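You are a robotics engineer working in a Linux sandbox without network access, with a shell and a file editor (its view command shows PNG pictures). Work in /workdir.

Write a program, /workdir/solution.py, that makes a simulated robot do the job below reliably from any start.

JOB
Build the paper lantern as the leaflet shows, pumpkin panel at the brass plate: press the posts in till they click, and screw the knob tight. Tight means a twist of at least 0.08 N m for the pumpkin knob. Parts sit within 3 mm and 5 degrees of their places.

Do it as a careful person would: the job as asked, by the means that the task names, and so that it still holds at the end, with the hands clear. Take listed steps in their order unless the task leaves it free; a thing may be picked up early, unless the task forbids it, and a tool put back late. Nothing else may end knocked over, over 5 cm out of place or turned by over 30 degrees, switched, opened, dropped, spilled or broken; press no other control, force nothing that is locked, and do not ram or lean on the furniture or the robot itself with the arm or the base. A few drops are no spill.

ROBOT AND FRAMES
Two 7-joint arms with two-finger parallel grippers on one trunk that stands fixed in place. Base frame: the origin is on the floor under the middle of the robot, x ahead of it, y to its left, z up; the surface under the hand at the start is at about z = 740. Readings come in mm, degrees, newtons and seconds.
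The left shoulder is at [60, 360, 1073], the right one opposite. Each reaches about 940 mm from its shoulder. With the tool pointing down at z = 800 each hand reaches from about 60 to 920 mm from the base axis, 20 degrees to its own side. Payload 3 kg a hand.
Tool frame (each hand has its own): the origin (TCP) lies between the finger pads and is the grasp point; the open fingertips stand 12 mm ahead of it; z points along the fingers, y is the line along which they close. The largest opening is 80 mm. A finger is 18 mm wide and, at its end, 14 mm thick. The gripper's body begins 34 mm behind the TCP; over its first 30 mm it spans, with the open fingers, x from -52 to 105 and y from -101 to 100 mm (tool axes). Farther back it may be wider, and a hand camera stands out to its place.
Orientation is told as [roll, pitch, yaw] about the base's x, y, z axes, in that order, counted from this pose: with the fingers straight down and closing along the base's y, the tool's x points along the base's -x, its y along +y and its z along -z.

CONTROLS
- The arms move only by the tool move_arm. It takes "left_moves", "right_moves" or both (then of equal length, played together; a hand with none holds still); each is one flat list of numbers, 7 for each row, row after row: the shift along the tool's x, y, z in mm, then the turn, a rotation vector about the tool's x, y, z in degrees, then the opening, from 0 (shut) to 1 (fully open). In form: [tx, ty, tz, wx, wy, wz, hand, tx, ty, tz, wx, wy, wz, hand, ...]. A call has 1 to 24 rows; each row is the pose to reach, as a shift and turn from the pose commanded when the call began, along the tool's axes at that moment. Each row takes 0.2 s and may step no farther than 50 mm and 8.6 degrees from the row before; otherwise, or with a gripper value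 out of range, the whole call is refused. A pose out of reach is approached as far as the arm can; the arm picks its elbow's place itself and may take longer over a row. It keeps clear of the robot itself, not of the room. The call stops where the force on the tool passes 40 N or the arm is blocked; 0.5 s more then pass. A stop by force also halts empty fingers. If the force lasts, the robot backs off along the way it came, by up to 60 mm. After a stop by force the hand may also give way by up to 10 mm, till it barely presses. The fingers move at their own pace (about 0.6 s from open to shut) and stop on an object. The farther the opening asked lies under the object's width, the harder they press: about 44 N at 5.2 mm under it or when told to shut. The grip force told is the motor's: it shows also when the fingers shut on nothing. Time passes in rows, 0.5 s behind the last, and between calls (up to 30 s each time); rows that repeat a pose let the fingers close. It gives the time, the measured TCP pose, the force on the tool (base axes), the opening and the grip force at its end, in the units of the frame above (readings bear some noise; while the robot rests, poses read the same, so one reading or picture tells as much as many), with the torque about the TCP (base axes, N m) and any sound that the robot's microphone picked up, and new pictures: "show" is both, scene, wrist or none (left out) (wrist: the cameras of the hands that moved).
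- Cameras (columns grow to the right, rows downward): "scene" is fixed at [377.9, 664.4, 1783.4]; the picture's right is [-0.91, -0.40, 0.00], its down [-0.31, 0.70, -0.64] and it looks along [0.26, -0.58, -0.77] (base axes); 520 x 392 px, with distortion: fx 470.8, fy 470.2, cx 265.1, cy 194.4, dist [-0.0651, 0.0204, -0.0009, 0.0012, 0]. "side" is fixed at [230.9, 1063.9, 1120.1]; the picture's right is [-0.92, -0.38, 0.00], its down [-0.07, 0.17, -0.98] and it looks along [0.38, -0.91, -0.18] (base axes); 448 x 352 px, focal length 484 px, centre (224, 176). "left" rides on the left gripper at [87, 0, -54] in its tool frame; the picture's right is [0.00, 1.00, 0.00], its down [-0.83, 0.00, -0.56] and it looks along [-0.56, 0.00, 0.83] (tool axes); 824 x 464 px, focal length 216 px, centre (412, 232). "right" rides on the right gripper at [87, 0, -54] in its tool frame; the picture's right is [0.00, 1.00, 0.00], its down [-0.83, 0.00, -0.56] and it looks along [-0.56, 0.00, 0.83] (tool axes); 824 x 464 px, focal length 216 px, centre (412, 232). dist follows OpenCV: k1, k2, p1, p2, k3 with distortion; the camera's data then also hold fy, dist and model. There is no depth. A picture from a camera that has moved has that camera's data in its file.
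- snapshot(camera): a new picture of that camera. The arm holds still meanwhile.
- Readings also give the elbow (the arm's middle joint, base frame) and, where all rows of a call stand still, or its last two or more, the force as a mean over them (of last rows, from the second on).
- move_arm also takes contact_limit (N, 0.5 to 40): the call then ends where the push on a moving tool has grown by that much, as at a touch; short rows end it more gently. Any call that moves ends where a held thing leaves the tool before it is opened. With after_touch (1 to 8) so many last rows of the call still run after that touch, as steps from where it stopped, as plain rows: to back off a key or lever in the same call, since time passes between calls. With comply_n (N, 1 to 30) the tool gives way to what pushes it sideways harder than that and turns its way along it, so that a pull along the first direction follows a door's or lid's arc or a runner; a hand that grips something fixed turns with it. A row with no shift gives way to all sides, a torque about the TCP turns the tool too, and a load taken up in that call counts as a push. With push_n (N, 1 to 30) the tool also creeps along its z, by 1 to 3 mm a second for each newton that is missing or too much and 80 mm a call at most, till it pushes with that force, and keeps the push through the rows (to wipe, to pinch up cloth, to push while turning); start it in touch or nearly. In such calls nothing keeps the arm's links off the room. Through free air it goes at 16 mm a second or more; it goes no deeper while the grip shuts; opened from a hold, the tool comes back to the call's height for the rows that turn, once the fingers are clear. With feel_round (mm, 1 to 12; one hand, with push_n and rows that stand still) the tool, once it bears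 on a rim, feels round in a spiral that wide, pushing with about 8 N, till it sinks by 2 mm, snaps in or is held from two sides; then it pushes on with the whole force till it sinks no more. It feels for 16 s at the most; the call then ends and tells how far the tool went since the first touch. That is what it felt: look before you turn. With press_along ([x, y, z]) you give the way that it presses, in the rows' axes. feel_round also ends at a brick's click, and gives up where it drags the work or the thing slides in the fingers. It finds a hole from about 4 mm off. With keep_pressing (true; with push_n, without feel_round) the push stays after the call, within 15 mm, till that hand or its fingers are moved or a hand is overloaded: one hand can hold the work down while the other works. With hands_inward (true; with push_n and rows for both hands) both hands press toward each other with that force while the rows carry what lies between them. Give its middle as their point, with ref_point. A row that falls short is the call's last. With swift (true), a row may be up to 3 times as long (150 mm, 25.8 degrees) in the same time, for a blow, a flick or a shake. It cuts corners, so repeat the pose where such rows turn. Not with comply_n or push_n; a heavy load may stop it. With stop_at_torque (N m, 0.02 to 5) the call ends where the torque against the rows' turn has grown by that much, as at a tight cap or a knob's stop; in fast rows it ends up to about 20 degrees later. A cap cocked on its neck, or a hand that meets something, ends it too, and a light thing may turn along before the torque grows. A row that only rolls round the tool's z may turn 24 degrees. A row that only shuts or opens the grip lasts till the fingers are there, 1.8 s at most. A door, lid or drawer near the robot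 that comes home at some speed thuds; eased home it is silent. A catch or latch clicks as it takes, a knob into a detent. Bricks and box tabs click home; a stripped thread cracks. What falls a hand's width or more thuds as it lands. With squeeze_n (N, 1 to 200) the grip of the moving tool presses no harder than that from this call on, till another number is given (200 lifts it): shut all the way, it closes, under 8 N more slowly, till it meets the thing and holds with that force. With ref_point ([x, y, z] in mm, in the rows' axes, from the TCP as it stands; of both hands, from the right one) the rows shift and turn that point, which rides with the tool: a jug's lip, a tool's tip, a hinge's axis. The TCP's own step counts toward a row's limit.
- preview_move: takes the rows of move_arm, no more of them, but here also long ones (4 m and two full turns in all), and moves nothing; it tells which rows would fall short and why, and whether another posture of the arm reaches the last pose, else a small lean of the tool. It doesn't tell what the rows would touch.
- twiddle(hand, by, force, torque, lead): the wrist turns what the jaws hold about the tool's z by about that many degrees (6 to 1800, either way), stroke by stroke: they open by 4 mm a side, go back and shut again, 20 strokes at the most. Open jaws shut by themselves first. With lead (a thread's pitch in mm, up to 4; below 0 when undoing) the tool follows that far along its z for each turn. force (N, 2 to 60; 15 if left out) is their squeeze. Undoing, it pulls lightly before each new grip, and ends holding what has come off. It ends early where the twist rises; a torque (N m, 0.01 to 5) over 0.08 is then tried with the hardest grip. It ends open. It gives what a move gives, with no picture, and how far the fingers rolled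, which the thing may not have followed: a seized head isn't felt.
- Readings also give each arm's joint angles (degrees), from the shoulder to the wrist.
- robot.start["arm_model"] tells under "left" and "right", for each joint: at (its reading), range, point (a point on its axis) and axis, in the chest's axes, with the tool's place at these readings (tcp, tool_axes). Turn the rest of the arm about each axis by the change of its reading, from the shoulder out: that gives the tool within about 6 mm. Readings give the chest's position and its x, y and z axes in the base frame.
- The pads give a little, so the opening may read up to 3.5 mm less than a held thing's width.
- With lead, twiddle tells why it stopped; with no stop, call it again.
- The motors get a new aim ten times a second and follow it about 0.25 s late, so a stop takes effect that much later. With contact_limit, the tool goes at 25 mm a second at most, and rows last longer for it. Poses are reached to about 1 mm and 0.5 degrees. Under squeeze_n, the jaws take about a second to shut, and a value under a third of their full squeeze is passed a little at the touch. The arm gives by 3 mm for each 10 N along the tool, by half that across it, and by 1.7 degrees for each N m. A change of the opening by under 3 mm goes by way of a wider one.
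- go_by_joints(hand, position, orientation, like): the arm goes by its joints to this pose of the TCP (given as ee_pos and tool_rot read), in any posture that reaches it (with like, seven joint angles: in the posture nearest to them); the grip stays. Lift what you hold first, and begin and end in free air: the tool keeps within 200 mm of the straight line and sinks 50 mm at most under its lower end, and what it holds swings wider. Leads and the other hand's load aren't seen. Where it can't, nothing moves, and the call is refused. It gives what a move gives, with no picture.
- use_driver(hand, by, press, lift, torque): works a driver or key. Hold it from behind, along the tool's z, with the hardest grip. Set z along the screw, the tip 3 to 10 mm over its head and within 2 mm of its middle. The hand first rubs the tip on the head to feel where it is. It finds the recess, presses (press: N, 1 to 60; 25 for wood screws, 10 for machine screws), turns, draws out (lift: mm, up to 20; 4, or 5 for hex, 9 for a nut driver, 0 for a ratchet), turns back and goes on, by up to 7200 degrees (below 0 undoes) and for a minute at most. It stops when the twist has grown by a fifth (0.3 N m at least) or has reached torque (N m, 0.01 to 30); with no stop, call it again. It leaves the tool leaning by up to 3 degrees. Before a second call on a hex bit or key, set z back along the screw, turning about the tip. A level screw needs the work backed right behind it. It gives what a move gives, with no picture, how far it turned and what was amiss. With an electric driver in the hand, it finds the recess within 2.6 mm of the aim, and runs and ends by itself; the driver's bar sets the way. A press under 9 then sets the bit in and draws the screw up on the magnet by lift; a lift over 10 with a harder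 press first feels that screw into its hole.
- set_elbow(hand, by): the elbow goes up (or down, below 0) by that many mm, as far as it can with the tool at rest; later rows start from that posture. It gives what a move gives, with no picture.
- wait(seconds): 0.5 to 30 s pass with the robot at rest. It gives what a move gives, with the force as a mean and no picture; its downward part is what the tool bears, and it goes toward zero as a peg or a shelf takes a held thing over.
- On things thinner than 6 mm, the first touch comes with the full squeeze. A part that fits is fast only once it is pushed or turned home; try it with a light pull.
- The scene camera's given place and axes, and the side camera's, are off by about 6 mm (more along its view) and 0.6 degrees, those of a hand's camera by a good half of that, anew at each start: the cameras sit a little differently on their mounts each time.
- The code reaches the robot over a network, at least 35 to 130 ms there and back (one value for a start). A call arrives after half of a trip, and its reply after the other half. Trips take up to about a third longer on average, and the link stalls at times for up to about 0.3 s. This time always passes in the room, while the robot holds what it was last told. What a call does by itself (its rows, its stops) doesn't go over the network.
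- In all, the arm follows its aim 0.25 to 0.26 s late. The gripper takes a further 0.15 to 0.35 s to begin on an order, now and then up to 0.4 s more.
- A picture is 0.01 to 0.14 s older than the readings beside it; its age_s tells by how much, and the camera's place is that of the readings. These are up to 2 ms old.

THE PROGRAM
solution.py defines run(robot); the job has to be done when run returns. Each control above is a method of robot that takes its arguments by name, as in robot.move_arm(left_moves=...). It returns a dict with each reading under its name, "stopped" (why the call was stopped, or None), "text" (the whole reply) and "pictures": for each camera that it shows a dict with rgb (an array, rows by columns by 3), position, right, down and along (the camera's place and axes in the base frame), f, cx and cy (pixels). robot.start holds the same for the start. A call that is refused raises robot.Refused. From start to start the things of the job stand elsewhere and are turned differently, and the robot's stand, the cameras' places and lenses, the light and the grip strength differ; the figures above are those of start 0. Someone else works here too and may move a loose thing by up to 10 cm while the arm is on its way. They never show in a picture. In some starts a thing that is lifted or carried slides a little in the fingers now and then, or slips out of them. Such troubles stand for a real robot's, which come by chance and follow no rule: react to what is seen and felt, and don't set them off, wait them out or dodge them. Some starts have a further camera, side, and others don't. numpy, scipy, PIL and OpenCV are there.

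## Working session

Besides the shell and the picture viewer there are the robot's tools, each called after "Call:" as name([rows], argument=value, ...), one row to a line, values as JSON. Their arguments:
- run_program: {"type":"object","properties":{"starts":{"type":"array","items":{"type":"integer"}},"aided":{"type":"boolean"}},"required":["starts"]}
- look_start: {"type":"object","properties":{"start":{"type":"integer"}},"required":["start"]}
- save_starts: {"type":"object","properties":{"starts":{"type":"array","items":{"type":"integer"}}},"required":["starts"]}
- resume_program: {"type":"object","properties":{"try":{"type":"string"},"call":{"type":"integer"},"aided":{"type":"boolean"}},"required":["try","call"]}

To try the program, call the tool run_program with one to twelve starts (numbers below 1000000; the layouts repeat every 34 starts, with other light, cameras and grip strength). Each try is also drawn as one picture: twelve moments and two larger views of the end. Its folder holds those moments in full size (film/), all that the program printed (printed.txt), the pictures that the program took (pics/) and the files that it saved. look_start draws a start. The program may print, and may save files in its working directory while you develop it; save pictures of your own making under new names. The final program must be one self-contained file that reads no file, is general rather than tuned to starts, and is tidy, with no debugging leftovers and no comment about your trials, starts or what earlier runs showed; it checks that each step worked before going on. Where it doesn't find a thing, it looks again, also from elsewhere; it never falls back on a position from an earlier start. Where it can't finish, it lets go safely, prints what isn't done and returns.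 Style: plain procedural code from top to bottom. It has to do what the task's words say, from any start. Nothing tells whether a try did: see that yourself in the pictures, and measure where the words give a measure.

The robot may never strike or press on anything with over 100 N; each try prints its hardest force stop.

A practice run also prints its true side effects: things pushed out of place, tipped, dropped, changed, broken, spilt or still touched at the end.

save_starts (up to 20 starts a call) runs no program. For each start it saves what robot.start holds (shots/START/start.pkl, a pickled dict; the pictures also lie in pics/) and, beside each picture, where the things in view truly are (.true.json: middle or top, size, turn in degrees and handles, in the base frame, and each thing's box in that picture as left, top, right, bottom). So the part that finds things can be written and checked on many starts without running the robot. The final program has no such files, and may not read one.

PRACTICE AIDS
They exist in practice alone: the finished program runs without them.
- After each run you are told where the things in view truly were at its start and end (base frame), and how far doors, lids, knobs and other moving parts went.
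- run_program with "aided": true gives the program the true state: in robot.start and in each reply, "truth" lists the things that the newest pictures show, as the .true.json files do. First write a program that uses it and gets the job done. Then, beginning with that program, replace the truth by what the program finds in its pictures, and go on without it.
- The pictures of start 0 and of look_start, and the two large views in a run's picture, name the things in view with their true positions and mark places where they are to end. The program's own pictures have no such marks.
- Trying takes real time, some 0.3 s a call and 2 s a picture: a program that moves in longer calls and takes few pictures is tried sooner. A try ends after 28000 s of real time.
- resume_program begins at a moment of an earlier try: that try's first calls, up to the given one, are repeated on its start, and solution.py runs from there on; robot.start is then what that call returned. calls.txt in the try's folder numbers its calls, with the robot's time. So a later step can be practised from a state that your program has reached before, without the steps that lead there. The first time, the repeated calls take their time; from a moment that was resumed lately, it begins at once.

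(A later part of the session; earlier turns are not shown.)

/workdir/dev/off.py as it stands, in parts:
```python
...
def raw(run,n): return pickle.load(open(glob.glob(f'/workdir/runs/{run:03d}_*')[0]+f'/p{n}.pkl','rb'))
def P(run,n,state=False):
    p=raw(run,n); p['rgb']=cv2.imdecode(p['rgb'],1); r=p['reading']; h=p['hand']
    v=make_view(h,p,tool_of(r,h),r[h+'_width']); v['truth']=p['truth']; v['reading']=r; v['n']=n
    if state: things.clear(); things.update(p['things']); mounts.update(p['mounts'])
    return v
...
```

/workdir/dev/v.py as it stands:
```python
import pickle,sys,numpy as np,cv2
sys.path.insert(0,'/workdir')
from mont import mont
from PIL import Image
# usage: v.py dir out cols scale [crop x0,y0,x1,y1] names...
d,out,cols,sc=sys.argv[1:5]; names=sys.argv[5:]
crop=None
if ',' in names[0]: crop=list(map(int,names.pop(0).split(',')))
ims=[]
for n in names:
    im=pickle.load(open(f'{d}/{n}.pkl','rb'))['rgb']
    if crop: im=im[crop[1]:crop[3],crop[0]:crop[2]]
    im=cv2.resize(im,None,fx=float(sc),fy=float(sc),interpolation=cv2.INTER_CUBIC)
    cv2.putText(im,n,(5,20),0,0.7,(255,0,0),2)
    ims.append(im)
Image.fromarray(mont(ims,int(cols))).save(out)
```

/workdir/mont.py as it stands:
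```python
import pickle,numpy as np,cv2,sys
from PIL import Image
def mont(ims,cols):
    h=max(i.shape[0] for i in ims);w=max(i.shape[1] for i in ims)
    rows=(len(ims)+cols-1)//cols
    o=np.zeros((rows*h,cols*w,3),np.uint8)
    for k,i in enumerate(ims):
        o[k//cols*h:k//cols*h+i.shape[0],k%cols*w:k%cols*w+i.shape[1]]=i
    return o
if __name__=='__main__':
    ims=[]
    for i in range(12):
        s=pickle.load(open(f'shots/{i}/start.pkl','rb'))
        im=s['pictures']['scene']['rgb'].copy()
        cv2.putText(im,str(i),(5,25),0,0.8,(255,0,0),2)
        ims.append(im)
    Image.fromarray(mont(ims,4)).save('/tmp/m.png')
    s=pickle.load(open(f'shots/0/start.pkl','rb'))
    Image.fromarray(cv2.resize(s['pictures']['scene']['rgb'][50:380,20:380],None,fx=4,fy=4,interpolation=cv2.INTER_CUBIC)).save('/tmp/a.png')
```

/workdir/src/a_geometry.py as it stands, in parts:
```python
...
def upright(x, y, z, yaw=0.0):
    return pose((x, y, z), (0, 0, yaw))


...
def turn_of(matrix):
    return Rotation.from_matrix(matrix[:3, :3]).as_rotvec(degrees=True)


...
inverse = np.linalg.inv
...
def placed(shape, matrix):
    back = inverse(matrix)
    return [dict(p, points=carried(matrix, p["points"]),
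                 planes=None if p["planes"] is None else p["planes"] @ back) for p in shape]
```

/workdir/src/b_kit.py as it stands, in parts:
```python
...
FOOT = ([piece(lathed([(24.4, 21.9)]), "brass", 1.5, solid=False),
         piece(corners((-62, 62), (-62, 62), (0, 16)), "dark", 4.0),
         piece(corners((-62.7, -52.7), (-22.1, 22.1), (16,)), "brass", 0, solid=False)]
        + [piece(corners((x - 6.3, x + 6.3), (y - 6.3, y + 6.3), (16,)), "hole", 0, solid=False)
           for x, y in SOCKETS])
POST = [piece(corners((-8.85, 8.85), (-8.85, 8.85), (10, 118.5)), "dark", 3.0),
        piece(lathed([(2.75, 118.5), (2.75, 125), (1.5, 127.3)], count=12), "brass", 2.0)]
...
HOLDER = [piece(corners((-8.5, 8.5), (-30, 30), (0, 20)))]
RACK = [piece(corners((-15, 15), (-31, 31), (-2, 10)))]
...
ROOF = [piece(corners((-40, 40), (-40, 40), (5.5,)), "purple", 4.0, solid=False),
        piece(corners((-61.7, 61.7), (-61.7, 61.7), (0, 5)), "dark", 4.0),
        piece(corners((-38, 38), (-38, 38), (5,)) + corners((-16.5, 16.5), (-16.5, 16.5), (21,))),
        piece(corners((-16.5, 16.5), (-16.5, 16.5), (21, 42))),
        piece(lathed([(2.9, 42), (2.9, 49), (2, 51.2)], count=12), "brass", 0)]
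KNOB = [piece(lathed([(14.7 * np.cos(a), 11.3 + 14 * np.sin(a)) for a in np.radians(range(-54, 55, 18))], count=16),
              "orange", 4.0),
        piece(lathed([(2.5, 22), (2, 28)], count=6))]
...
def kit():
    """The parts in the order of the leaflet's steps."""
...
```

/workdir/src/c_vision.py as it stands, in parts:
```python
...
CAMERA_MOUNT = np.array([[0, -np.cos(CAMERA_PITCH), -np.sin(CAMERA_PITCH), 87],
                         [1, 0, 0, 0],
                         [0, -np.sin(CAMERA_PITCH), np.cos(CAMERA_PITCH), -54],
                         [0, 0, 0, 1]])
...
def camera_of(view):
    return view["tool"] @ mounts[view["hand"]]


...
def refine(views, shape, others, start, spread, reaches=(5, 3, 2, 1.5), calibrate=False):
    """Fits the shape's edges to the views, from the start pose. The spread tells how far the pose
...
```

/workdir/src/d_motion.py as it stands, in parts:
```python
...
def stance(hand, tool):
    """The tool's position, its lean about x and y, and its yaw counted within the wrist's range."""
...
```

```bash
cd /workdir/dev; cat > t5.py <<'E'
from off import *
P(13,15,True)
K=kit()
S=placed(FOOT,upright(740,45,746))
for n,y in (('acorn panel',-125),('bat panel',-255),('leaf panel',345),('pumpkin panel',215)): S+=placed(K[n]['shape']+HOLDER,upright(795,y,746))
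for y in (199,261,323,385): S+=placed(POST+RACK,upright(640,y,748))
S+=placed(ROOF,upright(645,-333,746,-8))+placed(KNOB,upright(664,-152,746))
C=upright(720,0,746); S=placed(S,inverse(C))
for n in range(18):
    v=P(13,n); h=v['hand']; p=raw(13,n)
    w,sh=refine([v],S,[],C,(9,9,9,2,2,2),(4,3,2,1.5,1.5))
    cam=C@inverse(w)@camera_of(v)
    nom=v['tool']@CAMERA_MOUNT
    t=cam@inverse(CAMERA_MOUNT)
    R=v['tool'][:3,:3]
    print(n,h,stance(h,v['tool'])[[0,1,2,5]].round(0),round(sh,2),'cam-nom(tool axes)',R.T@(cam[:3,3]-nom[:3,3]),'cam-pic',R.T@(cam[:3,3]-p['position']),'rot',turn_of(inverse(v['tool'])@t),'pic-nom',p['position']-nom[:3,3])
E
python t5.py
```

```text
0 right [ 780. -401. 1009.   90.] 0.83 cam-nom(tool axes) [-2.46 -1.22  0.62] cam-pic [-2.06 -2.77  1.56] rot [ 0.62  0.04 -0.18] pic-nom [-1.55  0.39  0.95]
1 right [ 591. -388. 1030.   -0.] 0.97 cam-nom(tool axes) [-1.82 -2.52  1.54] cam-pic [-2.74 -1.72  1.75] rot [ 0.36 -0.1  -0.28] pic-nom [-0.93 -0.79  0.21]
2 right [ 559. -129. 1030.   -0.] 0.95 cam-nom(tool axes) [-2.2  -2.28  0.74] cam-pic [-2.6  -1.93  0.64] rot [ 0.37 -0.06 -0.28] pic-nom [-0.4  -0.34 -0.1 ]
3 right [728.  65. 912. -54.] 0.97 cam-nom(tool axes) [-1.39 -1.68  1.14] cam-pic [-1.4  -0.34  0.44] rot [ 0.52 -0.12 -0.24] pic-nom [-1.09 -0.77 -0.7 ]
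4 right [732.  43. 979.  31.] 0.9 cam-nom(tool axes) [-1.57 -0.71  0.83] cam-pic [-2.35 -0.94  1.18] rot [ 0.67 -0.13 -0.14] pic-nom [-0.79 -0.21  0.35]
5 right [688.  19. 909.  31.] 0.9 cam-nom(tool axes) [-1.52 -2.36  0.24] cam-pic [-2.48 -2.12  0.74] rot [ 0.41 -0.07 -0.22] pic-nom [-0.7 -0.7  0.5]
6 right [749.  30. 910. 116.] 0.82 cam-nom(tool axes) [-2.58 -1.59  0.48] cam-pic [-2.11 -2.9   0.18] rot [ 0.57  0.17 -0.09] pic-nom [-1.38 -0.16 -0.3 ]
7 right [750.  44. 941. 181.] 0.95 cam-nom(tool axes) [-1.82 -2.43  0.94] cam-pic [-0.33 -3.    0.89] rot [ 0.39 -0.05 -0.17] pic-nom [-1.49 -0.59 -0.05]
8 left [ 747.   64.  907. -110.] 0.88 cam-nom(tool axes) [ 8.57  0.51 -3.85] cam-pic [ 9.23  0.44 -5.3 ] rot [-0.22 -0.3   0.11] pic-nom [-0.18 -0.64 -1.45]
9 left [731.  48. 980. -25.] 0.96 cam-nom(tool axes) [ 7.52  1.4  -3.96] cam-pic [ 8.44  0.79 -5.61] rot [-0.09 -0.11  0.13] pic-nom [ 1.09  0.17 -1.65]
10 left [685.  70. 910. -25.] 0.95 cam-nom(tool axes) [ 8.16  1.02 -4.01] cam-pic [ 9.09  0.52 -5.21] rot [-0.13 -0.25  0.07] pic-nom [ 1.05  0.06 -1.2 ]
11 left [730.  28. 909.  60.] 0.94 cam-nom(tool axes) [ 7.25  1.87 -3.42] cam-pic [ 9.53  1.44 -5.32] rot [ 0.09 -0.21  0.07] pic-nom [ 0.75  2.2  -1.9 ]
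12 left [748.  29. 937. 118.] 0.81 cam-nom(tool axes) [ 7.28  0.4  -3.58] cam-pic [ 9.06  0.91 -5.37] rot [-0.18 -0.2   0.09] pic-nom [-0.37  1.81 -1.8 ]
13 left [ 561.  230. 1031.   -0.] 0.94 cam-nom(tool axes) [ 8.19  0.92 -4.29] cam-pic [ 9.69  0.39 -5.59] rot [-0.11 -0.22  0.07] pic-nom [ 1.5   0.51 -1.3 ]
14 left [ 680.  380. 1010.  -90.] 0.92 cam-nom(tool axes) [ 8.92 -0.06 -3.99] cam-pic [ 9.23  0.16 -4.69] rot [-0.37 -0.29  0.19] pic-nom [-0.23 -0.31 -0.7 ]
15 right [740.  46. 905.   0.] 0.94 cam-nom(tool axes) [-1.52 -1.98  1.09] cam-pic [-2.51 -1.28  0.63] rot [ 0.47 -0.11 -0.21] pic-nom [-0.99 -0.69 -0.45]
16 right [739.  46. 790.  -0.] 0.94 cam-nom(tool axes) [-1.32 -1.73  1.07] cam-pic [-2.01 -0.97  0.97] rot [ 0.48 -0.16 -0.14] pic-nom [-0.7  -0.75 -0.1 ]
17 right [739.  45. 775.  -0.] 0.92 cam-nom(tool axes) [-1.43 -1.61  0.73] cam-pic [-1.93 -1.05  0.93] rot [ 0.51 -0.14 -0.18] pic-nom [-0.5  -0.55  0.2 ]
```

```bash
cd /workdir; python dev/v.py runs/006_start0 /tmp/a.png 3 1.6 240,20,584,420 acor2 leaf2 pump2 tea2 roof2 bat3
```

```text
(no output)
```

View /tmp/a.png

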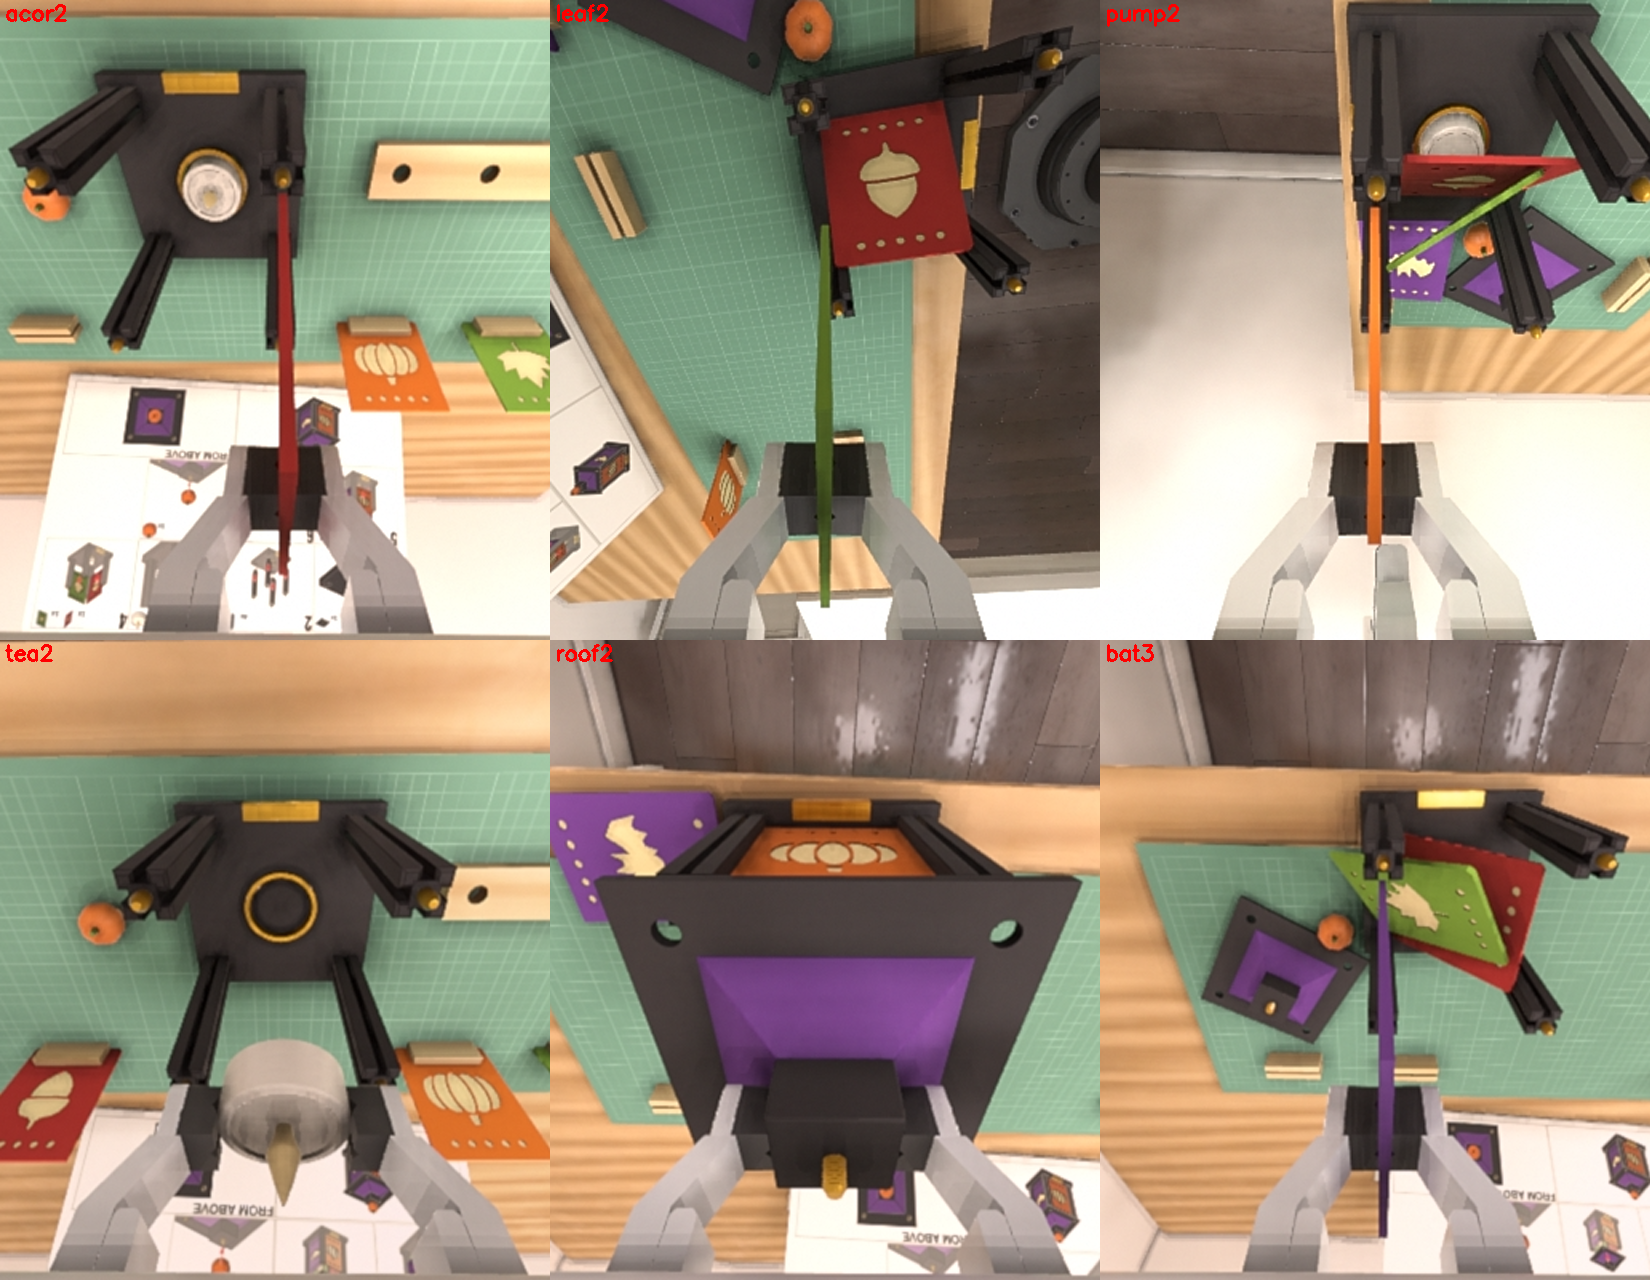

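```bash
cd /workdir; ls; cat mk.sh; wc -l src/*; cat src/a_geometry.py src/b_kit.py
```

```text
dev
mk.sh
mont.py
pics
runs
shots
solution.py
src
start0
tab.py
#!/bin/bash
cd /workdir; cat src/[a-z]_*.py dev/wrap.py $1 > solution.py; python -c "import solution" && wc -l solution.py
   80 src/a_geometry.py
   98 src/b_kit.py
  216 src/c_vision.py
  112 src/d_motion.py
  160 src/e_finding.py
  103 src/f_planning.py
  274 src/g_job.py
 1043 total
"""Builds the paper lantern: posts, tea light, four panels, roof and knob.

Every part is modelled as a few convex pieces. The same pieces serve to find the part in
the hand cameras' pictures, to measure its pose by its edges, and to keep the hands clear.
Lengths are in mm, angles in degrees, and poses are 4 x 4 matrices in the base frame.
"""
import itertools

import cv2
import numpy as np
from scipy.ndimage import gaussian_filter1d, map_coordinates
from scipy.spatial import ConvexHull
from scipy.spatial.transform import Rotation


# ---------------------------------------------------------------- poses

def pose(position=(0, 0, 0), turn=(0, 0, 0)):
    """The pose with this position and this rotation vector."""
    matrix = np.eye(4)
    matrix[:3, :3] = Rotation.from_rotvec(turn, degrees=True).as_matrix()
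    matrix[:3, 3] = position
    return matrix


def upright(x, y, z, yaw=0.0):
    return pose((x, y, z), (0, 0, yaw))


def shifted(matrix, x=0.0, y=0.0, z=0.0):
    return pose((x, y, z)) @ matrix


def turn_of(matrix):
    return Rotation.from_matrix(matrix[:3, :3]).as_rotvec(degrees=True)


def yaw_of(matrix):
    return np.degrees(np.arctan2(-matrix[0, 1], matrix[1, 1]))


def lean_of(matrix):
    return np.degrees(np.arccos(min(1.0, abs(matrix[2, 2]))))


def apart(a, b):
    """The level distance between two poses."""
    return np.linalg.norm(a[:2, 3] - b[:2, 3])


def carried(matrix, points):
    return np.asarray(points, float) @ matrix[:3, :3].T + matrix[:3, 3]


inverse = np.linalg.inv


# ---------------------------------------------------------------- shapes

def piece(points, colour=None, inset=3.0, solid=True):
    """A convex piece. Its colour shows at least inset mm deep inside its outline."""
    points = np.array(points, float)
    planes = np.unique(ConvexHull(points).equations.round(5), axis=0) if solid else None
    return {"points": points, "planes": planes, "colour": colour, "inset": inset}


def corners(xs, ys, zs):
    return list(itertools.product(xs, ys, zs))


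def lathed(profile, x=0.0, y=0.0, count=24):
    """Points on a round body, from its (radius, height) pairs."""
    angles = np.linspace(0, 2 * np.pi, count, endpoint=False)
    return [(x + r * np.cos(a), y + r * np.sin(a), z) for r, z in profile for a in angles]


def placed(shape, matrix):
    back = inverse(matrix)
    return [dict(p, points=carried(matrix, p["points"]),
                 planes=None if p["planes"] is None else p["planes"] @ back) for p in shape]


# ---------------------------------------------------------------- the kit and the hand

TABLE_Z = 740.0
MAT_Z = 746.0
MAT_HALF = np.array([150.0, 400.0])
FOOT_TOP = 16.0
SOCKETS = [(47.0, -47.0), (47.0, 47.0), (-47.0, -47.0), (-47.0, 47.0)]
POST_SEAT = 6.0
POST_IN_RACK = 2.0
ROOF_SEAT = 126.0
STUD_TOP = 51.0
KNOB_SEAT = 42.0
LOOSE = ("tea light", "knob", "roof")

# Each shape has its origin in the middle of its underside. The foot's brass plate faces its -x,
# and a panel's front faces its -x.
FOOT = ([piece(lathed([(24.4, 21.9)]), "brass", 1.5, solid=False),
         piece(corners((-62, 62), (-62, 62), (0, 16)), "dark", 4.0),
         piece(corners((-62.7, -52.7), (-22.1, 22.1), (16,)), "brass", 0, solid=False)]
        + [piece(corners((x - 6.3, x + 6.3), (y - 6.3, y + 6.3), (16,)), "hole", 0, solid=False)
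           for x, y in SOCKETS])
POST = [piece(corners((-8.85, 8.85), (-8.85, 8.85), (10, 118.5)), "dark", 3.0),
        piece(lathed([(2.75, 118.5), (2.75, 125), (1.5, 127.3)], count=12), "brass", 2.0)]
PANEL_POINTS = corners((-1.5, 1.5), (-41.2, 41.2), (3, 108.1)) + corners((-1.5, 1.5), (-37.3, 37.3), (0,))
HOLDER = [piece(corners((-8.5, 8.5), (-30, 30), (0, 20)))]
RACK = [piece(corners((-15, 15), (-31, 31), (-2, 10)))]
TEA_LIGHT = [piece(lathed([(18.95, 0), (18.95, 17.8)]), "white", 4.0),
             piece(lathed([(2, 17.8), (4, 26), (0.5, 37)], count=8))]
ROOF = [piece(corners((-40, 40), (-40, 40), (5.5,)), "purple", 4.0, solid=False),
        piece(corners((-61.7, 61.7), (-61.7, 61.7), (0, 5)), "dark", 4.0),
        piece(corners((-38, 38), (-38, 38), (5,)) + corners((-16.5, 16.5), (-16.5, 16.5), (21,))),
        piece(corners((-16.5, 16.5), (-16.5, 16.5), (21, 42))),
        piece(lathed([(2.9, 42), (2.9, 49), (2, 51.2)], count=12), "brass", 0)]
KNOB = [piece(lathed([(14.7 * np.cos(a), 11.3 + 14 * np.sin(a)) for a in np.radians(range(-54, 55, 18))], count=16),
              "orange", 4.0),
        piece(lathed([(2.5, 22), (2, 28)], count=6))]
LEAFLET = [piece(corners((0,), (-210, 210), (0,)) + corners((172,), (-210, 210), (265,))
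                 + corners((193,), (-200, 200), (0,)), "white", 8.0)]

HAND_BODY = [piece(corners((-19, 19), (-101, 101), (-34,)) + corners((-31, 31), (-103, 103), (-95, -105))),
             piece(corners((-53, -28), (-15, 15), (-43, -79))),
             piece(corners((72, 108), (-15, 15), (-47, -81))),
             piece(corners((75,), (-5, 5), (-64, -74)) + corners((28,), (-5, 5), (-85, -95))),
             piece(lathed([(45, -105), (45, -200)], count=12))]


def gripper_shape(opening):
    shape = list(HAND_BODY)
    for side in (-1, 1):
        near = opening / 2
        shape.append(piece(corners((-9, 9), (side * near, side * (near + 15)), (12.4, -10))))
        shape.append(piece(corners((-9, 9), (side * (near + 7), side * (near + 15)), (-8,))
                           + corners((-11, 11), (side * (near + 14), side * (near + 30)), (-26, -34))))
    return shape


def part(shape, **facts):
    """What is known of a part. To find it: the height it rests at, the yaws to try, the stand it
    sits in, and how far its pose may be off. To grip it: the hands, the height of the grip, the
    width there, and the yaws, tilts and slides of the hand that hold it well. To fit it: its seat
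    in the lantern, how deep it goes in, and the push that takes it there."""
    return {"shape": shape, "level": MAT_Z, "yaws": (0,), "stand": [], "spread": (5, 5, 0, 0, 0, 5),
            "hands": ("right", "left"), "squeeze": 60, "grip_yaws": range(0, 360, 15), "tilts": (0,),
            "slides": (0,), "asides": (0,), "push": 4, "has_front": False, **facts}


def post(x, y):
    return part(POST, level=MAT_Z + POST_IN_RACK, stand=RACK, spread=(4, 4, 0, 0.3, 0.3, 3), hands=("left", "right"),
                height=104, width=17.6, opening=40, grip_yaws=(0, 180), tilts=(0, 8, 16, -8, -16, 24),
                seat=upright(x, y, POST_SEAT), depth=10, push=12)


def panel(colour, side, hands):
    return part([piece(PANEL_POINTS, colour)], stand=HOLDER, spread=(4, 4, 0, 0, 0.5, 3), hands=hands,
                height=97, width=2.4, opening=25, grip_yaws=(90, -90), tilts=(0, 8, -8, 16, -16, 22, -22, 28, -28),
                slides=(0, 10, -10, 20, -20), seat=upright(0, 0, 0, side) @ upright(-47, 0, FOOT_TOP), depth=109,
                has_front=True)


def kit():
    """The parts in the order of the leaflet's steps."""
    return {"foot": part(FOOT, yaws=range(-45, 45, 15), height=29.4, width=46.1, opening=64, squeeze=30,
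                         tilts=(0, 6, -6, 12, -12), has_front=True),
            **{f"post {number}": post(x, y) for number, (x, y) in enumerate(SOCKETS, 1)},
            "tea light": part(TEA_LIGHT, level=MAT_Z - 2, spread=(5, 5, 4, 3, 3, 0), height=19.5, width=36.3,
                              opening=58, squeeze=30, asides=(0, 8, -8, 14, -14), seat=upright(0, 0, FOOT_TOP),
                              depth=6),
            "acorn panel": panel("red", -90, ("right", "left")),
            "leaf panel": panel("green", 180, ("left", "right")),
            "bat panel": panel("purple", 90, ("right", "left")),
            "pumpkin panel": panel("orange", 0, ("left", "right")),
            "roof": part(ROOF, yaws=range(-40, 50, 10), spread=(5, 5, 1, 0.5, 0.5, 5), height=36, width=33.8,
                         opening=55, grip_yaws=(0, 90, 180, 270), tilts=(0, 10, -10), asides=(0, 8, -8, 14, -14),
                         seat=upright(0, 0, ROOF_SEAT), depth=8, push=6),
            "knob": part(KNOB, spread=(5, 5, 2, 0, 0, 0), height=15.5, width=27.7, opening=50, squeeze=30,
                         asides=(0, 8, -8, 14, -14), seat=upright(0, 0, ROOF_SEAT + KNOB_SEAT), depth=9)}
```

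```bash
cd /workdir; cat src/c_vision.py src/d_motion.py
```

```text
# ---------------------------------------------------------------- seeing

# Where a hand camera sits by design: its right, down and viewing axes and its place, in the tool frame.
CAMERA_PITCH = np.radians(34.25)
CAMERA_MOUNT = np.array([[0, -np.cos(CAMERA_PITCH), -np.sin(CAMERA_PITCH), 87],
                         [1, 0, 0, 0],
                         [0, -np.sin(CAMERA_PITCH), np.cos(CAMERA_PITCH), -54],
                         [0, 0, 0, 1]])
MAT_RGB = np.array([125.0, 180.0, 152.0])
# For each colour: weights on red, green and blue that grow toward the inside of such a piece.
CONTRAST = {"dark": (-0.33, -0.34, -0.33), "hole": (-0.66, -0.68, -0.66), "brass": (0.7, 0.3, -1.0),
            "purple": (0.2, -1.0, 0.8), "white": (0.3, 0.0, 0.7), "orange": (1.0, -0.4, -0.6),
            "red": (0.6, -0.8, -0.2), "green": (0.0, 0.8, -1.0), "mat": (-1.0, 0.7, 0.3)}

mounts = {"left": CAMERA_MOUNT.copy(), "right": CAMERA_MOUNT.copy()}
gains = {}


def white_balance(rgb):
    """The gain on each channel that gives the cutting mat its known colour."""
    r, g, b = rgb.reshape(-1, 3).astype(float).T
    greenish = (g > 1.15 * r) & (b > 0.65 * g) & (b < 1.15 * g) & (g > 50) & (g < 250)
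    if greenish.sum() < 3000:
        return None
    return MAT_RGB / np.median(np.c_[r, g, b][greenish], axis=0)


def colour_masks(rgb):
    hue, sat, val = cv2.split(cv2.cvtColor(cv2.GaussianBlur(rgb, (0, 0), 0.7), cv2.COLOR_RGB2HSV))
    return {"dark": (val < 115) & (sat < 0.3 + 8 / (val + 1)),
            "brass": (hue > 30) & (hue < 70) & (sat > 0.5),
            "purple": (hue > 250) & (hue < 305) & (sat > 0.33),
            "white": (sat < 0.17) & (val > 135),
            "orange": (hue > 10) & (hue < 34) & (sat > 0.56),
            "red": ((hue > 340) | (hue < 10)) & (sat > 0.5),
            "green": (hue > 70) & (hue < 112) & (sat > 0.42),
            "mat": (hue > 120) & (hue < 185) & (sat > 0.14)}


def make_view(hand, picture, tool, opening):
    gain = white_balance(picture["rgb"])
    if gain is not None:
        gains[hand] = gain
    rgb = (picture["rgb"] * gains.get(hand, np.ones(3))).astype(np.float32)
    return {"hand": hand, "tool": tool, "rgb": rgb, "masks": colour_masks(rgb), "f": picture["f"],
            "centre": np.array([picture["cx"], picture["cy"]]) - 0.5,
            "fingers": placed(gripper_shape(opening), tool)}


def camera_of(view):
    return view["tool"] @ mounts[view["hand"]]


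def project(view, points, camera=None):
    local = carried(inverse(camera_of(view) if camera is None else camera), points)
    return local[..., :2] / np.maximum(local[..., 2:], 1e-3) * view["f"] + view["centre"]


def in_picture(view, pixels, border=4):
    height, width = view["rgb"].shape[:2]
    return np.all((pixels > border) & (pixels < np.array([width, height]) - 1 - border), axis=-1)


def blocked(eye, points, pieces, margin):
    """Which of the points lie behind one of the pieces, each grown by the margin."""
    result = np.zeros(len(points), bool)
    for p in pieces:
        if p["planes"] is None:
            continue
        normals, offsets = p["planes"][:, :3], p["planes"][:, 3] - margin
        start = normals @ eye + offsets
        facing = start > 0
        if facing.any():
            end = points @ normals.T + offsets
            near = np.flatnonzero((end[:, facing] < 0).all(axis=1))
            if len(near):
                crossing = start / (start - end[near] + 1e-12)
                leave = np.where((end[near] > 0) & ~facing, crossing, 1.0).min(axis=1)
                result[near] |= crossing[:, facing].max(axis=1) < leave
    return result


def outlines(view, shape, others, spacing=4.0):
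    """The visible outline of each coloured piece: (piece, points, outward normals in the
    picture, outward steps of 1 mm in space, number of points on the whole outline)."""
    camera = camera_of(view)
    eye = camera[:3, 3]
    found = []
    for p in shape:
        if p["colour"] is None or ((p["points"] - eye) @ camera[:3, 2]).min() < 10:
            continue
        pixels = project(view, p["points"])
        order = cv2.convexHull(pixels.astype(np.float32), returnPoints=False)[:, 0]
        ring, flat = p["points"][order], pixels[order]
        sides = np.roll(flat, -1, axis=0) - flat
        lengths = np.linalg.norm(sides, axis=1) + 1e-9
        ends = np.cumsum(lengths)
        along = np.linspace(0, ends[-1], int(np.clip(ends[-1] / spacing, 12, 240)), endpoint=False) + 0.5
        side = np.minimum(np.searchsorted(ends, along), len(ends) - 1)
        part = (1 - (ends[side] - along) / lengths[side])[:, None]
        points = ring[side] * (1 - part) + np.roll(ring, -1, axis=0)[side] * part
        normals = np.c_[sides[side, 1], -sides[side, 0]] / lengths[side, None]
        outward = normals @ camera[:3, :2].T
        keep = in_picture(view, project(view, points)) & ~blocked(eye, points, view["fingers"], 1.5)
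        keep &= ~blocked(eye, points, shape, -0.3) & ~blocked(eye, points, others, 0.5)
        alike = [q for q in shape + others if q["colour"] == p["colour"] and q is not p]
        keep &= ~blocked(eye, eye + 3 * (points + 1.5 * outward - eye), alike, 0.0)
        if keep.any():
            found.append((p, points[keep], normals[keep], outward[keep], len(points)))
    return found


def colour_at(view, colour, points):
    pixels = project(view, points)
    inside = in_picture(view, pixels, 0)
    columns, rows = np.moveaxis(np.where(inside[..., None], pixels, 0).round().astype(int), -1, 0)
    return view["masks"][colour][rows, columns] & inside


def match(view, shape, others, shifts=np.zeros((1, 3))):
    """For each shift of the shape, how much of its outline parts its colour from another.
    A shape that is mostly hidden scores low."""
    total, weight, whole = np.zeros(len(shifts)), 0.0, 0.0
    for p, points, _, outward, count in outlines(view, shape, others, spacing=7.0):
        if p["inset"] > 0:
            inner = colour_at(view, p["colour"], points - p["inset"] * outward + shifts[:, None])
            outer = colour_at(view, p["colour"], points + 4.5 * outward + shifts[:, None])
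            total += np.sqrt(len(points)) * (inner & ~outer).mean(axis=1)
            weight += np.sqrt(len(points))
            whole += np.sqrt(count)
    return total / max(weight, 0.7 * whole, 3.0)


def search(view, shape, others, centre, span, yaws=(0,), tile=60.0, step=3.0):
    """Likely poses of the shape within span of the centre pose, as (score, pose), the best first."""
    offsets = np.arange(-tile / 2, tile / 2, step)
    shifts = np.array([(x, y, 0.0) for x in offsets for y in offsets])

    def best_near(start):
        scores = match(view, placed(shape, start), others, shifts)
        return scores.max(), shifted(start, *np.median(shifts[scores >= scores.max() - 0.02], axis=0))

    def distinct(candidates):
        kept = []
        for score, where in sorted(candidates, key=lambda item: -item[0]):
            if all(apart(where, other) > 35 for _, other in kept):
                kept.append((score, where))
        return kept[:6]

    counts = np.ceil(np.asarray(span) / tile - 0.5).astype(int)
    tiles = [shifted(centre, i * tile, j * tile) for i, j in itertools.product(*(range(-n, n + 1) for n in counts))]
    found = distinct(best_near(middle) for middle in tiles if colour_at(
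        view, shape[0]["colour"], carried(middle, shape[0]["points"])[:, None] + shifts[::3]).any())
    return distinct(best_near(where @ upright(0, 0, 0, yaw)) for _, where in found for yaw in yaws)


def edges_near(view, colour, pixels, normals, reach):
    """The nearest edge of this colour along each normal: (offsets in pixels, contrasts)."""
    key = "contrast " + colour
    if key not in view:
        view[key] = view["rgb"] @ np.array(CONTRAST[colour], np.float32)
    steps = np.arange(-reach - 2, reach + 2.01, 0.25)
    tangents = np.c_[-normals[:, 1], normals[:, 0]]
    profile = 0
    for aside in (-1.0, 0.0, 1.0):
        line = pixels[:, None] + normals[:, None] * steps[:, None] + aside * tangents[:, None]
        profile = profile + map_coordinates(view[key], [line[..., 1], line[..., 0]], order=1, mode="nearest") / 3
    slope = -8 * gaussian_filter1d(profile, 2.4, axis=1, order=1, mode="nearest")
    peaks = (slope[:, 1:-1] >= slope[:, :-2]) & (slope[:, 1:-1] > slope[:, 2:]) & (abs(steps[1:-1]) <= reach)
    merit = np.where(peaks, slope[:, 1:-1] * np.exp(-0.5 * (steps[1:-1] / reach) ** 2), 0)
    best, rows = merit.argmax(axis=1) + 1, np.arange(len(pixels))
    before, top, after = slope[rows, best - 1], slope[rows, best], slope[rows, best + 1]
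    fraction = np.clip(0.5 * (before - after) / np.minimum(before - 2 * top + after, -1e-6), -1, 1)
    return steps[best] + 0.25 * fraction, np.where(merit.max(axis=1) > 0, top, 0)


def refine(views, shape, others, start, spread, reaches=(5, 3, 2, 1.5), calibrate=False):
    """Fits the shape's edges to the views, from the start pose. The spread tells how far the pose
    may be off: shifts along and turns about its own axes. With calibrate, the camera's mount is
    fitted too. Returns the pose and the share of the outline that fits."""
    hand = views[0]["hand"]
    mount = mounts[hand]
    spread = np.r_[spread, (4, 4, 4, 0.6, 0.6, 0.6) if calibrate else np.zeros(6)]
    free = np.flatnonzero(spread)
    change = np.zeros(12)

    def misses(values):
        where, seat = start @ pose(values[:3], values[3:6]), mount @ pose(values[6:9], values[9:])
        return np.concatenate([((project(view, carried(where, points), view["tool"] @ seat) - seen) * normals).sum(1)
                               for view, points, normals, seen, _ in marks])

    share = 0.0
    for reach in reaches:
        where = start @ pose(change[:3], change[3:6])
        marks = []
        for view in views:
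            for p, points, normals, _, _ in outlines(view, placed(shape, where), others):
                pixels = project(view, points)
                offsets, contrast = edges_near(view, p["colour"], pixels, normals, reach)
                marks.append((view, carried(inverse(where), points), normals, pixels + normals * offsets[:, None],
                              np.clip((contrast - 8) / 25, 0, 1)))
        if not marks:
            return start, 0.0
        trust = np.concatenate([mark[4] for mark in marks])
        for _ in range(4):
            miss = misses(change)
            slopes = np.stack([(misses(change + 0.01 * np.eye(12)[i]) - miss) / 0.01 for i in free], axis=1)
            weights = trust / (1 + (miss / (0.3 * reach)) ** 2) ** 2
            prior = 1 / spread[free] ** 2
            change[free] -= np.linalg.solve(slopes.T @ (weights[:, None] * slopes) + np.diag(prior),
                                            slopes.T @ (weights * miss) + prior * change[free])
        share = np.mean((abs(misses(change)) < 1.0) & (trust > 0))
        mounts[hand] = mount @ pose(change[6:9], change[9:])
    return start @ pose(change[:3], change[3:6]), share


# ---------------------------------------------------------------- moving

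SHOULDERS = {"left": np.array([60.0, 360.0, 1073.0]), "right": np.array([60.0, -360.0, 1073.0])}
DOWN = np.diag([-1.0, 1.0, -1.0, 1.0])

link = {"robot": None, "reply": None, "sounds": ""}
aims, aim_weights, openings = {}, {}, {}


class Stuck(Exception):
    """The job can't go on."""


def pointing_down(x, y, z, yaw=0.0, tilt=0.0):
    """A tool pose. The tilt leans the hand toward its camera."""
    return upright(x, y, z, yaw) @ pose(turn=(0, -tilt, 0)) @ DOWN


def reading(hand, name):
    return np.array(link["reply"][f"{hand}_{name}"], float)


def tool_pose(hand):
    turn = Rotation.from_euler("xyz", reading(hand, "tool_rot"), degrees=True).as_rotvec(degrees=True)
    return pose(reading(hand, "ee_pos"), turn) @ DOWN


def take_aim(hand):
    """Takes the measured pose for the commanded one."""
    aims[hand], aim_weights[hand] = tool_pose(hand), 1


def command(control, **arguments):
    reply = link["reply"] = getattr(link["robot"], control)(**arguments)
    link["sounds"] += " ".join(line for line in reply["text"].splitlines() if line.startswith("heard"))
    return reply


def stance(hand, tool):
    """The tool's position, its lean about x and y, and its yaw counted within the wrist's range."""
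    axis = np.cross((0, 0, -1), tool[:3, 2])
    lean = axis / (np.linalg.norm(axis) + 1e-12) * lean_of(tool)
    middle = wrist_middle(hand, tool)
    yaw = (yaw_of(pose(turn=-lean) @ tool @ DOWN) - middle + 180) % 360 - 180 + middle
    return np.r_[tool[:3, 3], lean[:2], yaw]


def wrist_middle(hand, tool):
    """The yaw at which the wrist is in the middle of its range."""
    x, y, _ = tool[:3, 3] - SHOULDERS[hand]
    return np.degrees(np.arctan2(y, x)) + 45


def spare_reach(hand, tool):
    wrist = tool[:3, 3] - 207 * tool[:3, 2] - SHOULDERS[hand]
    along = wrist @ tool[:3, 2]
    return 715 - np.hypot(along, np.sqrt(wrist @ wrist - along ** 2) - 88)


def can_reach(hand, tool):
    return spare_reach(hand, tool) > 0 and abs(stance(hand, tool)[5] - wrist_middle(hand, tool)) < 148


def drawn_in(hand, tool):
    """The pose, drawn toward the shoulder until it is within reach."""
    inward = SHOULDERS[hand][:2] - tool[:2, 3]
    for _ in range(3):
        tool = shifted(tool, *(inward / np.linalg.norm(inward) * max(0, -spare_reach(hand, tool))))
    return tool


def play(hand, poses, **options):
    """Sends the poses as rows, and keeps track of the commanded pose. True if all were reached."""
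    for first in range(0, len(poses), 20):
        part = poses[first:first + 20]
        steps = [inverse(aims[hand]) @ p for p in part]
        rows = [float(v) for s in steps for v in (*s[:3, 3], *turn_of(s), openings[hand] / 80)]
        reply = command("move_arm", **{hand + "_moves": rows}, **options)
        if reply["stopped"] or "out of reach" in reply["text"]:
            take_aim(hand)
            return False
        aims[hand] = part[-1]
        if np.linalg.norm(reading(hand, "ft_force")) < 2.5:
            aim_weights[hand] = min(aim_weights[hand] + 1, 8)
            miss = inverse(aims[hand]) @ tool_pose(hand)
            aims[hand] = aims[hand] @ pose(miss[:3, 3] / aim_weights[hand], turn_of(miss) / aim_weights[hand])
    return True


def move(hand, *way, step=45.0, turn=7.5, **options):
    """Goes through the poses in straight lines."""
    poses, start = [], stance(hand, aims[hand])
    for target in way:
        end = stance(hand, target)
        count = int(np.ceil(max(np.linalg.norm(end[:3] - start[:3]) / step, np.linalg.norm(end[3:] - start[3:]) / turn)))
        poses += [pose(v[:3], (v[3], v[4], 0)) @ upright(0, 0, 0, v[5]) @ DOWN
                  for v in np.linspace(start, end, count + 1)[1:]]
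        start = end
    return play(hand, poses, **options)


def set_opening(hand, opening, **options):
    openings[hand] = opening
    play(hand, [aims[hand]] * 5, **options)
    return float(reading(hand, "width"))


def look(hand):
    picture = link["robot"].snapshot(camera=hand)["pictures"][hand]
    return make_view(hand, picture, tool_pose(hand), float(reading(hand, "width")))
```

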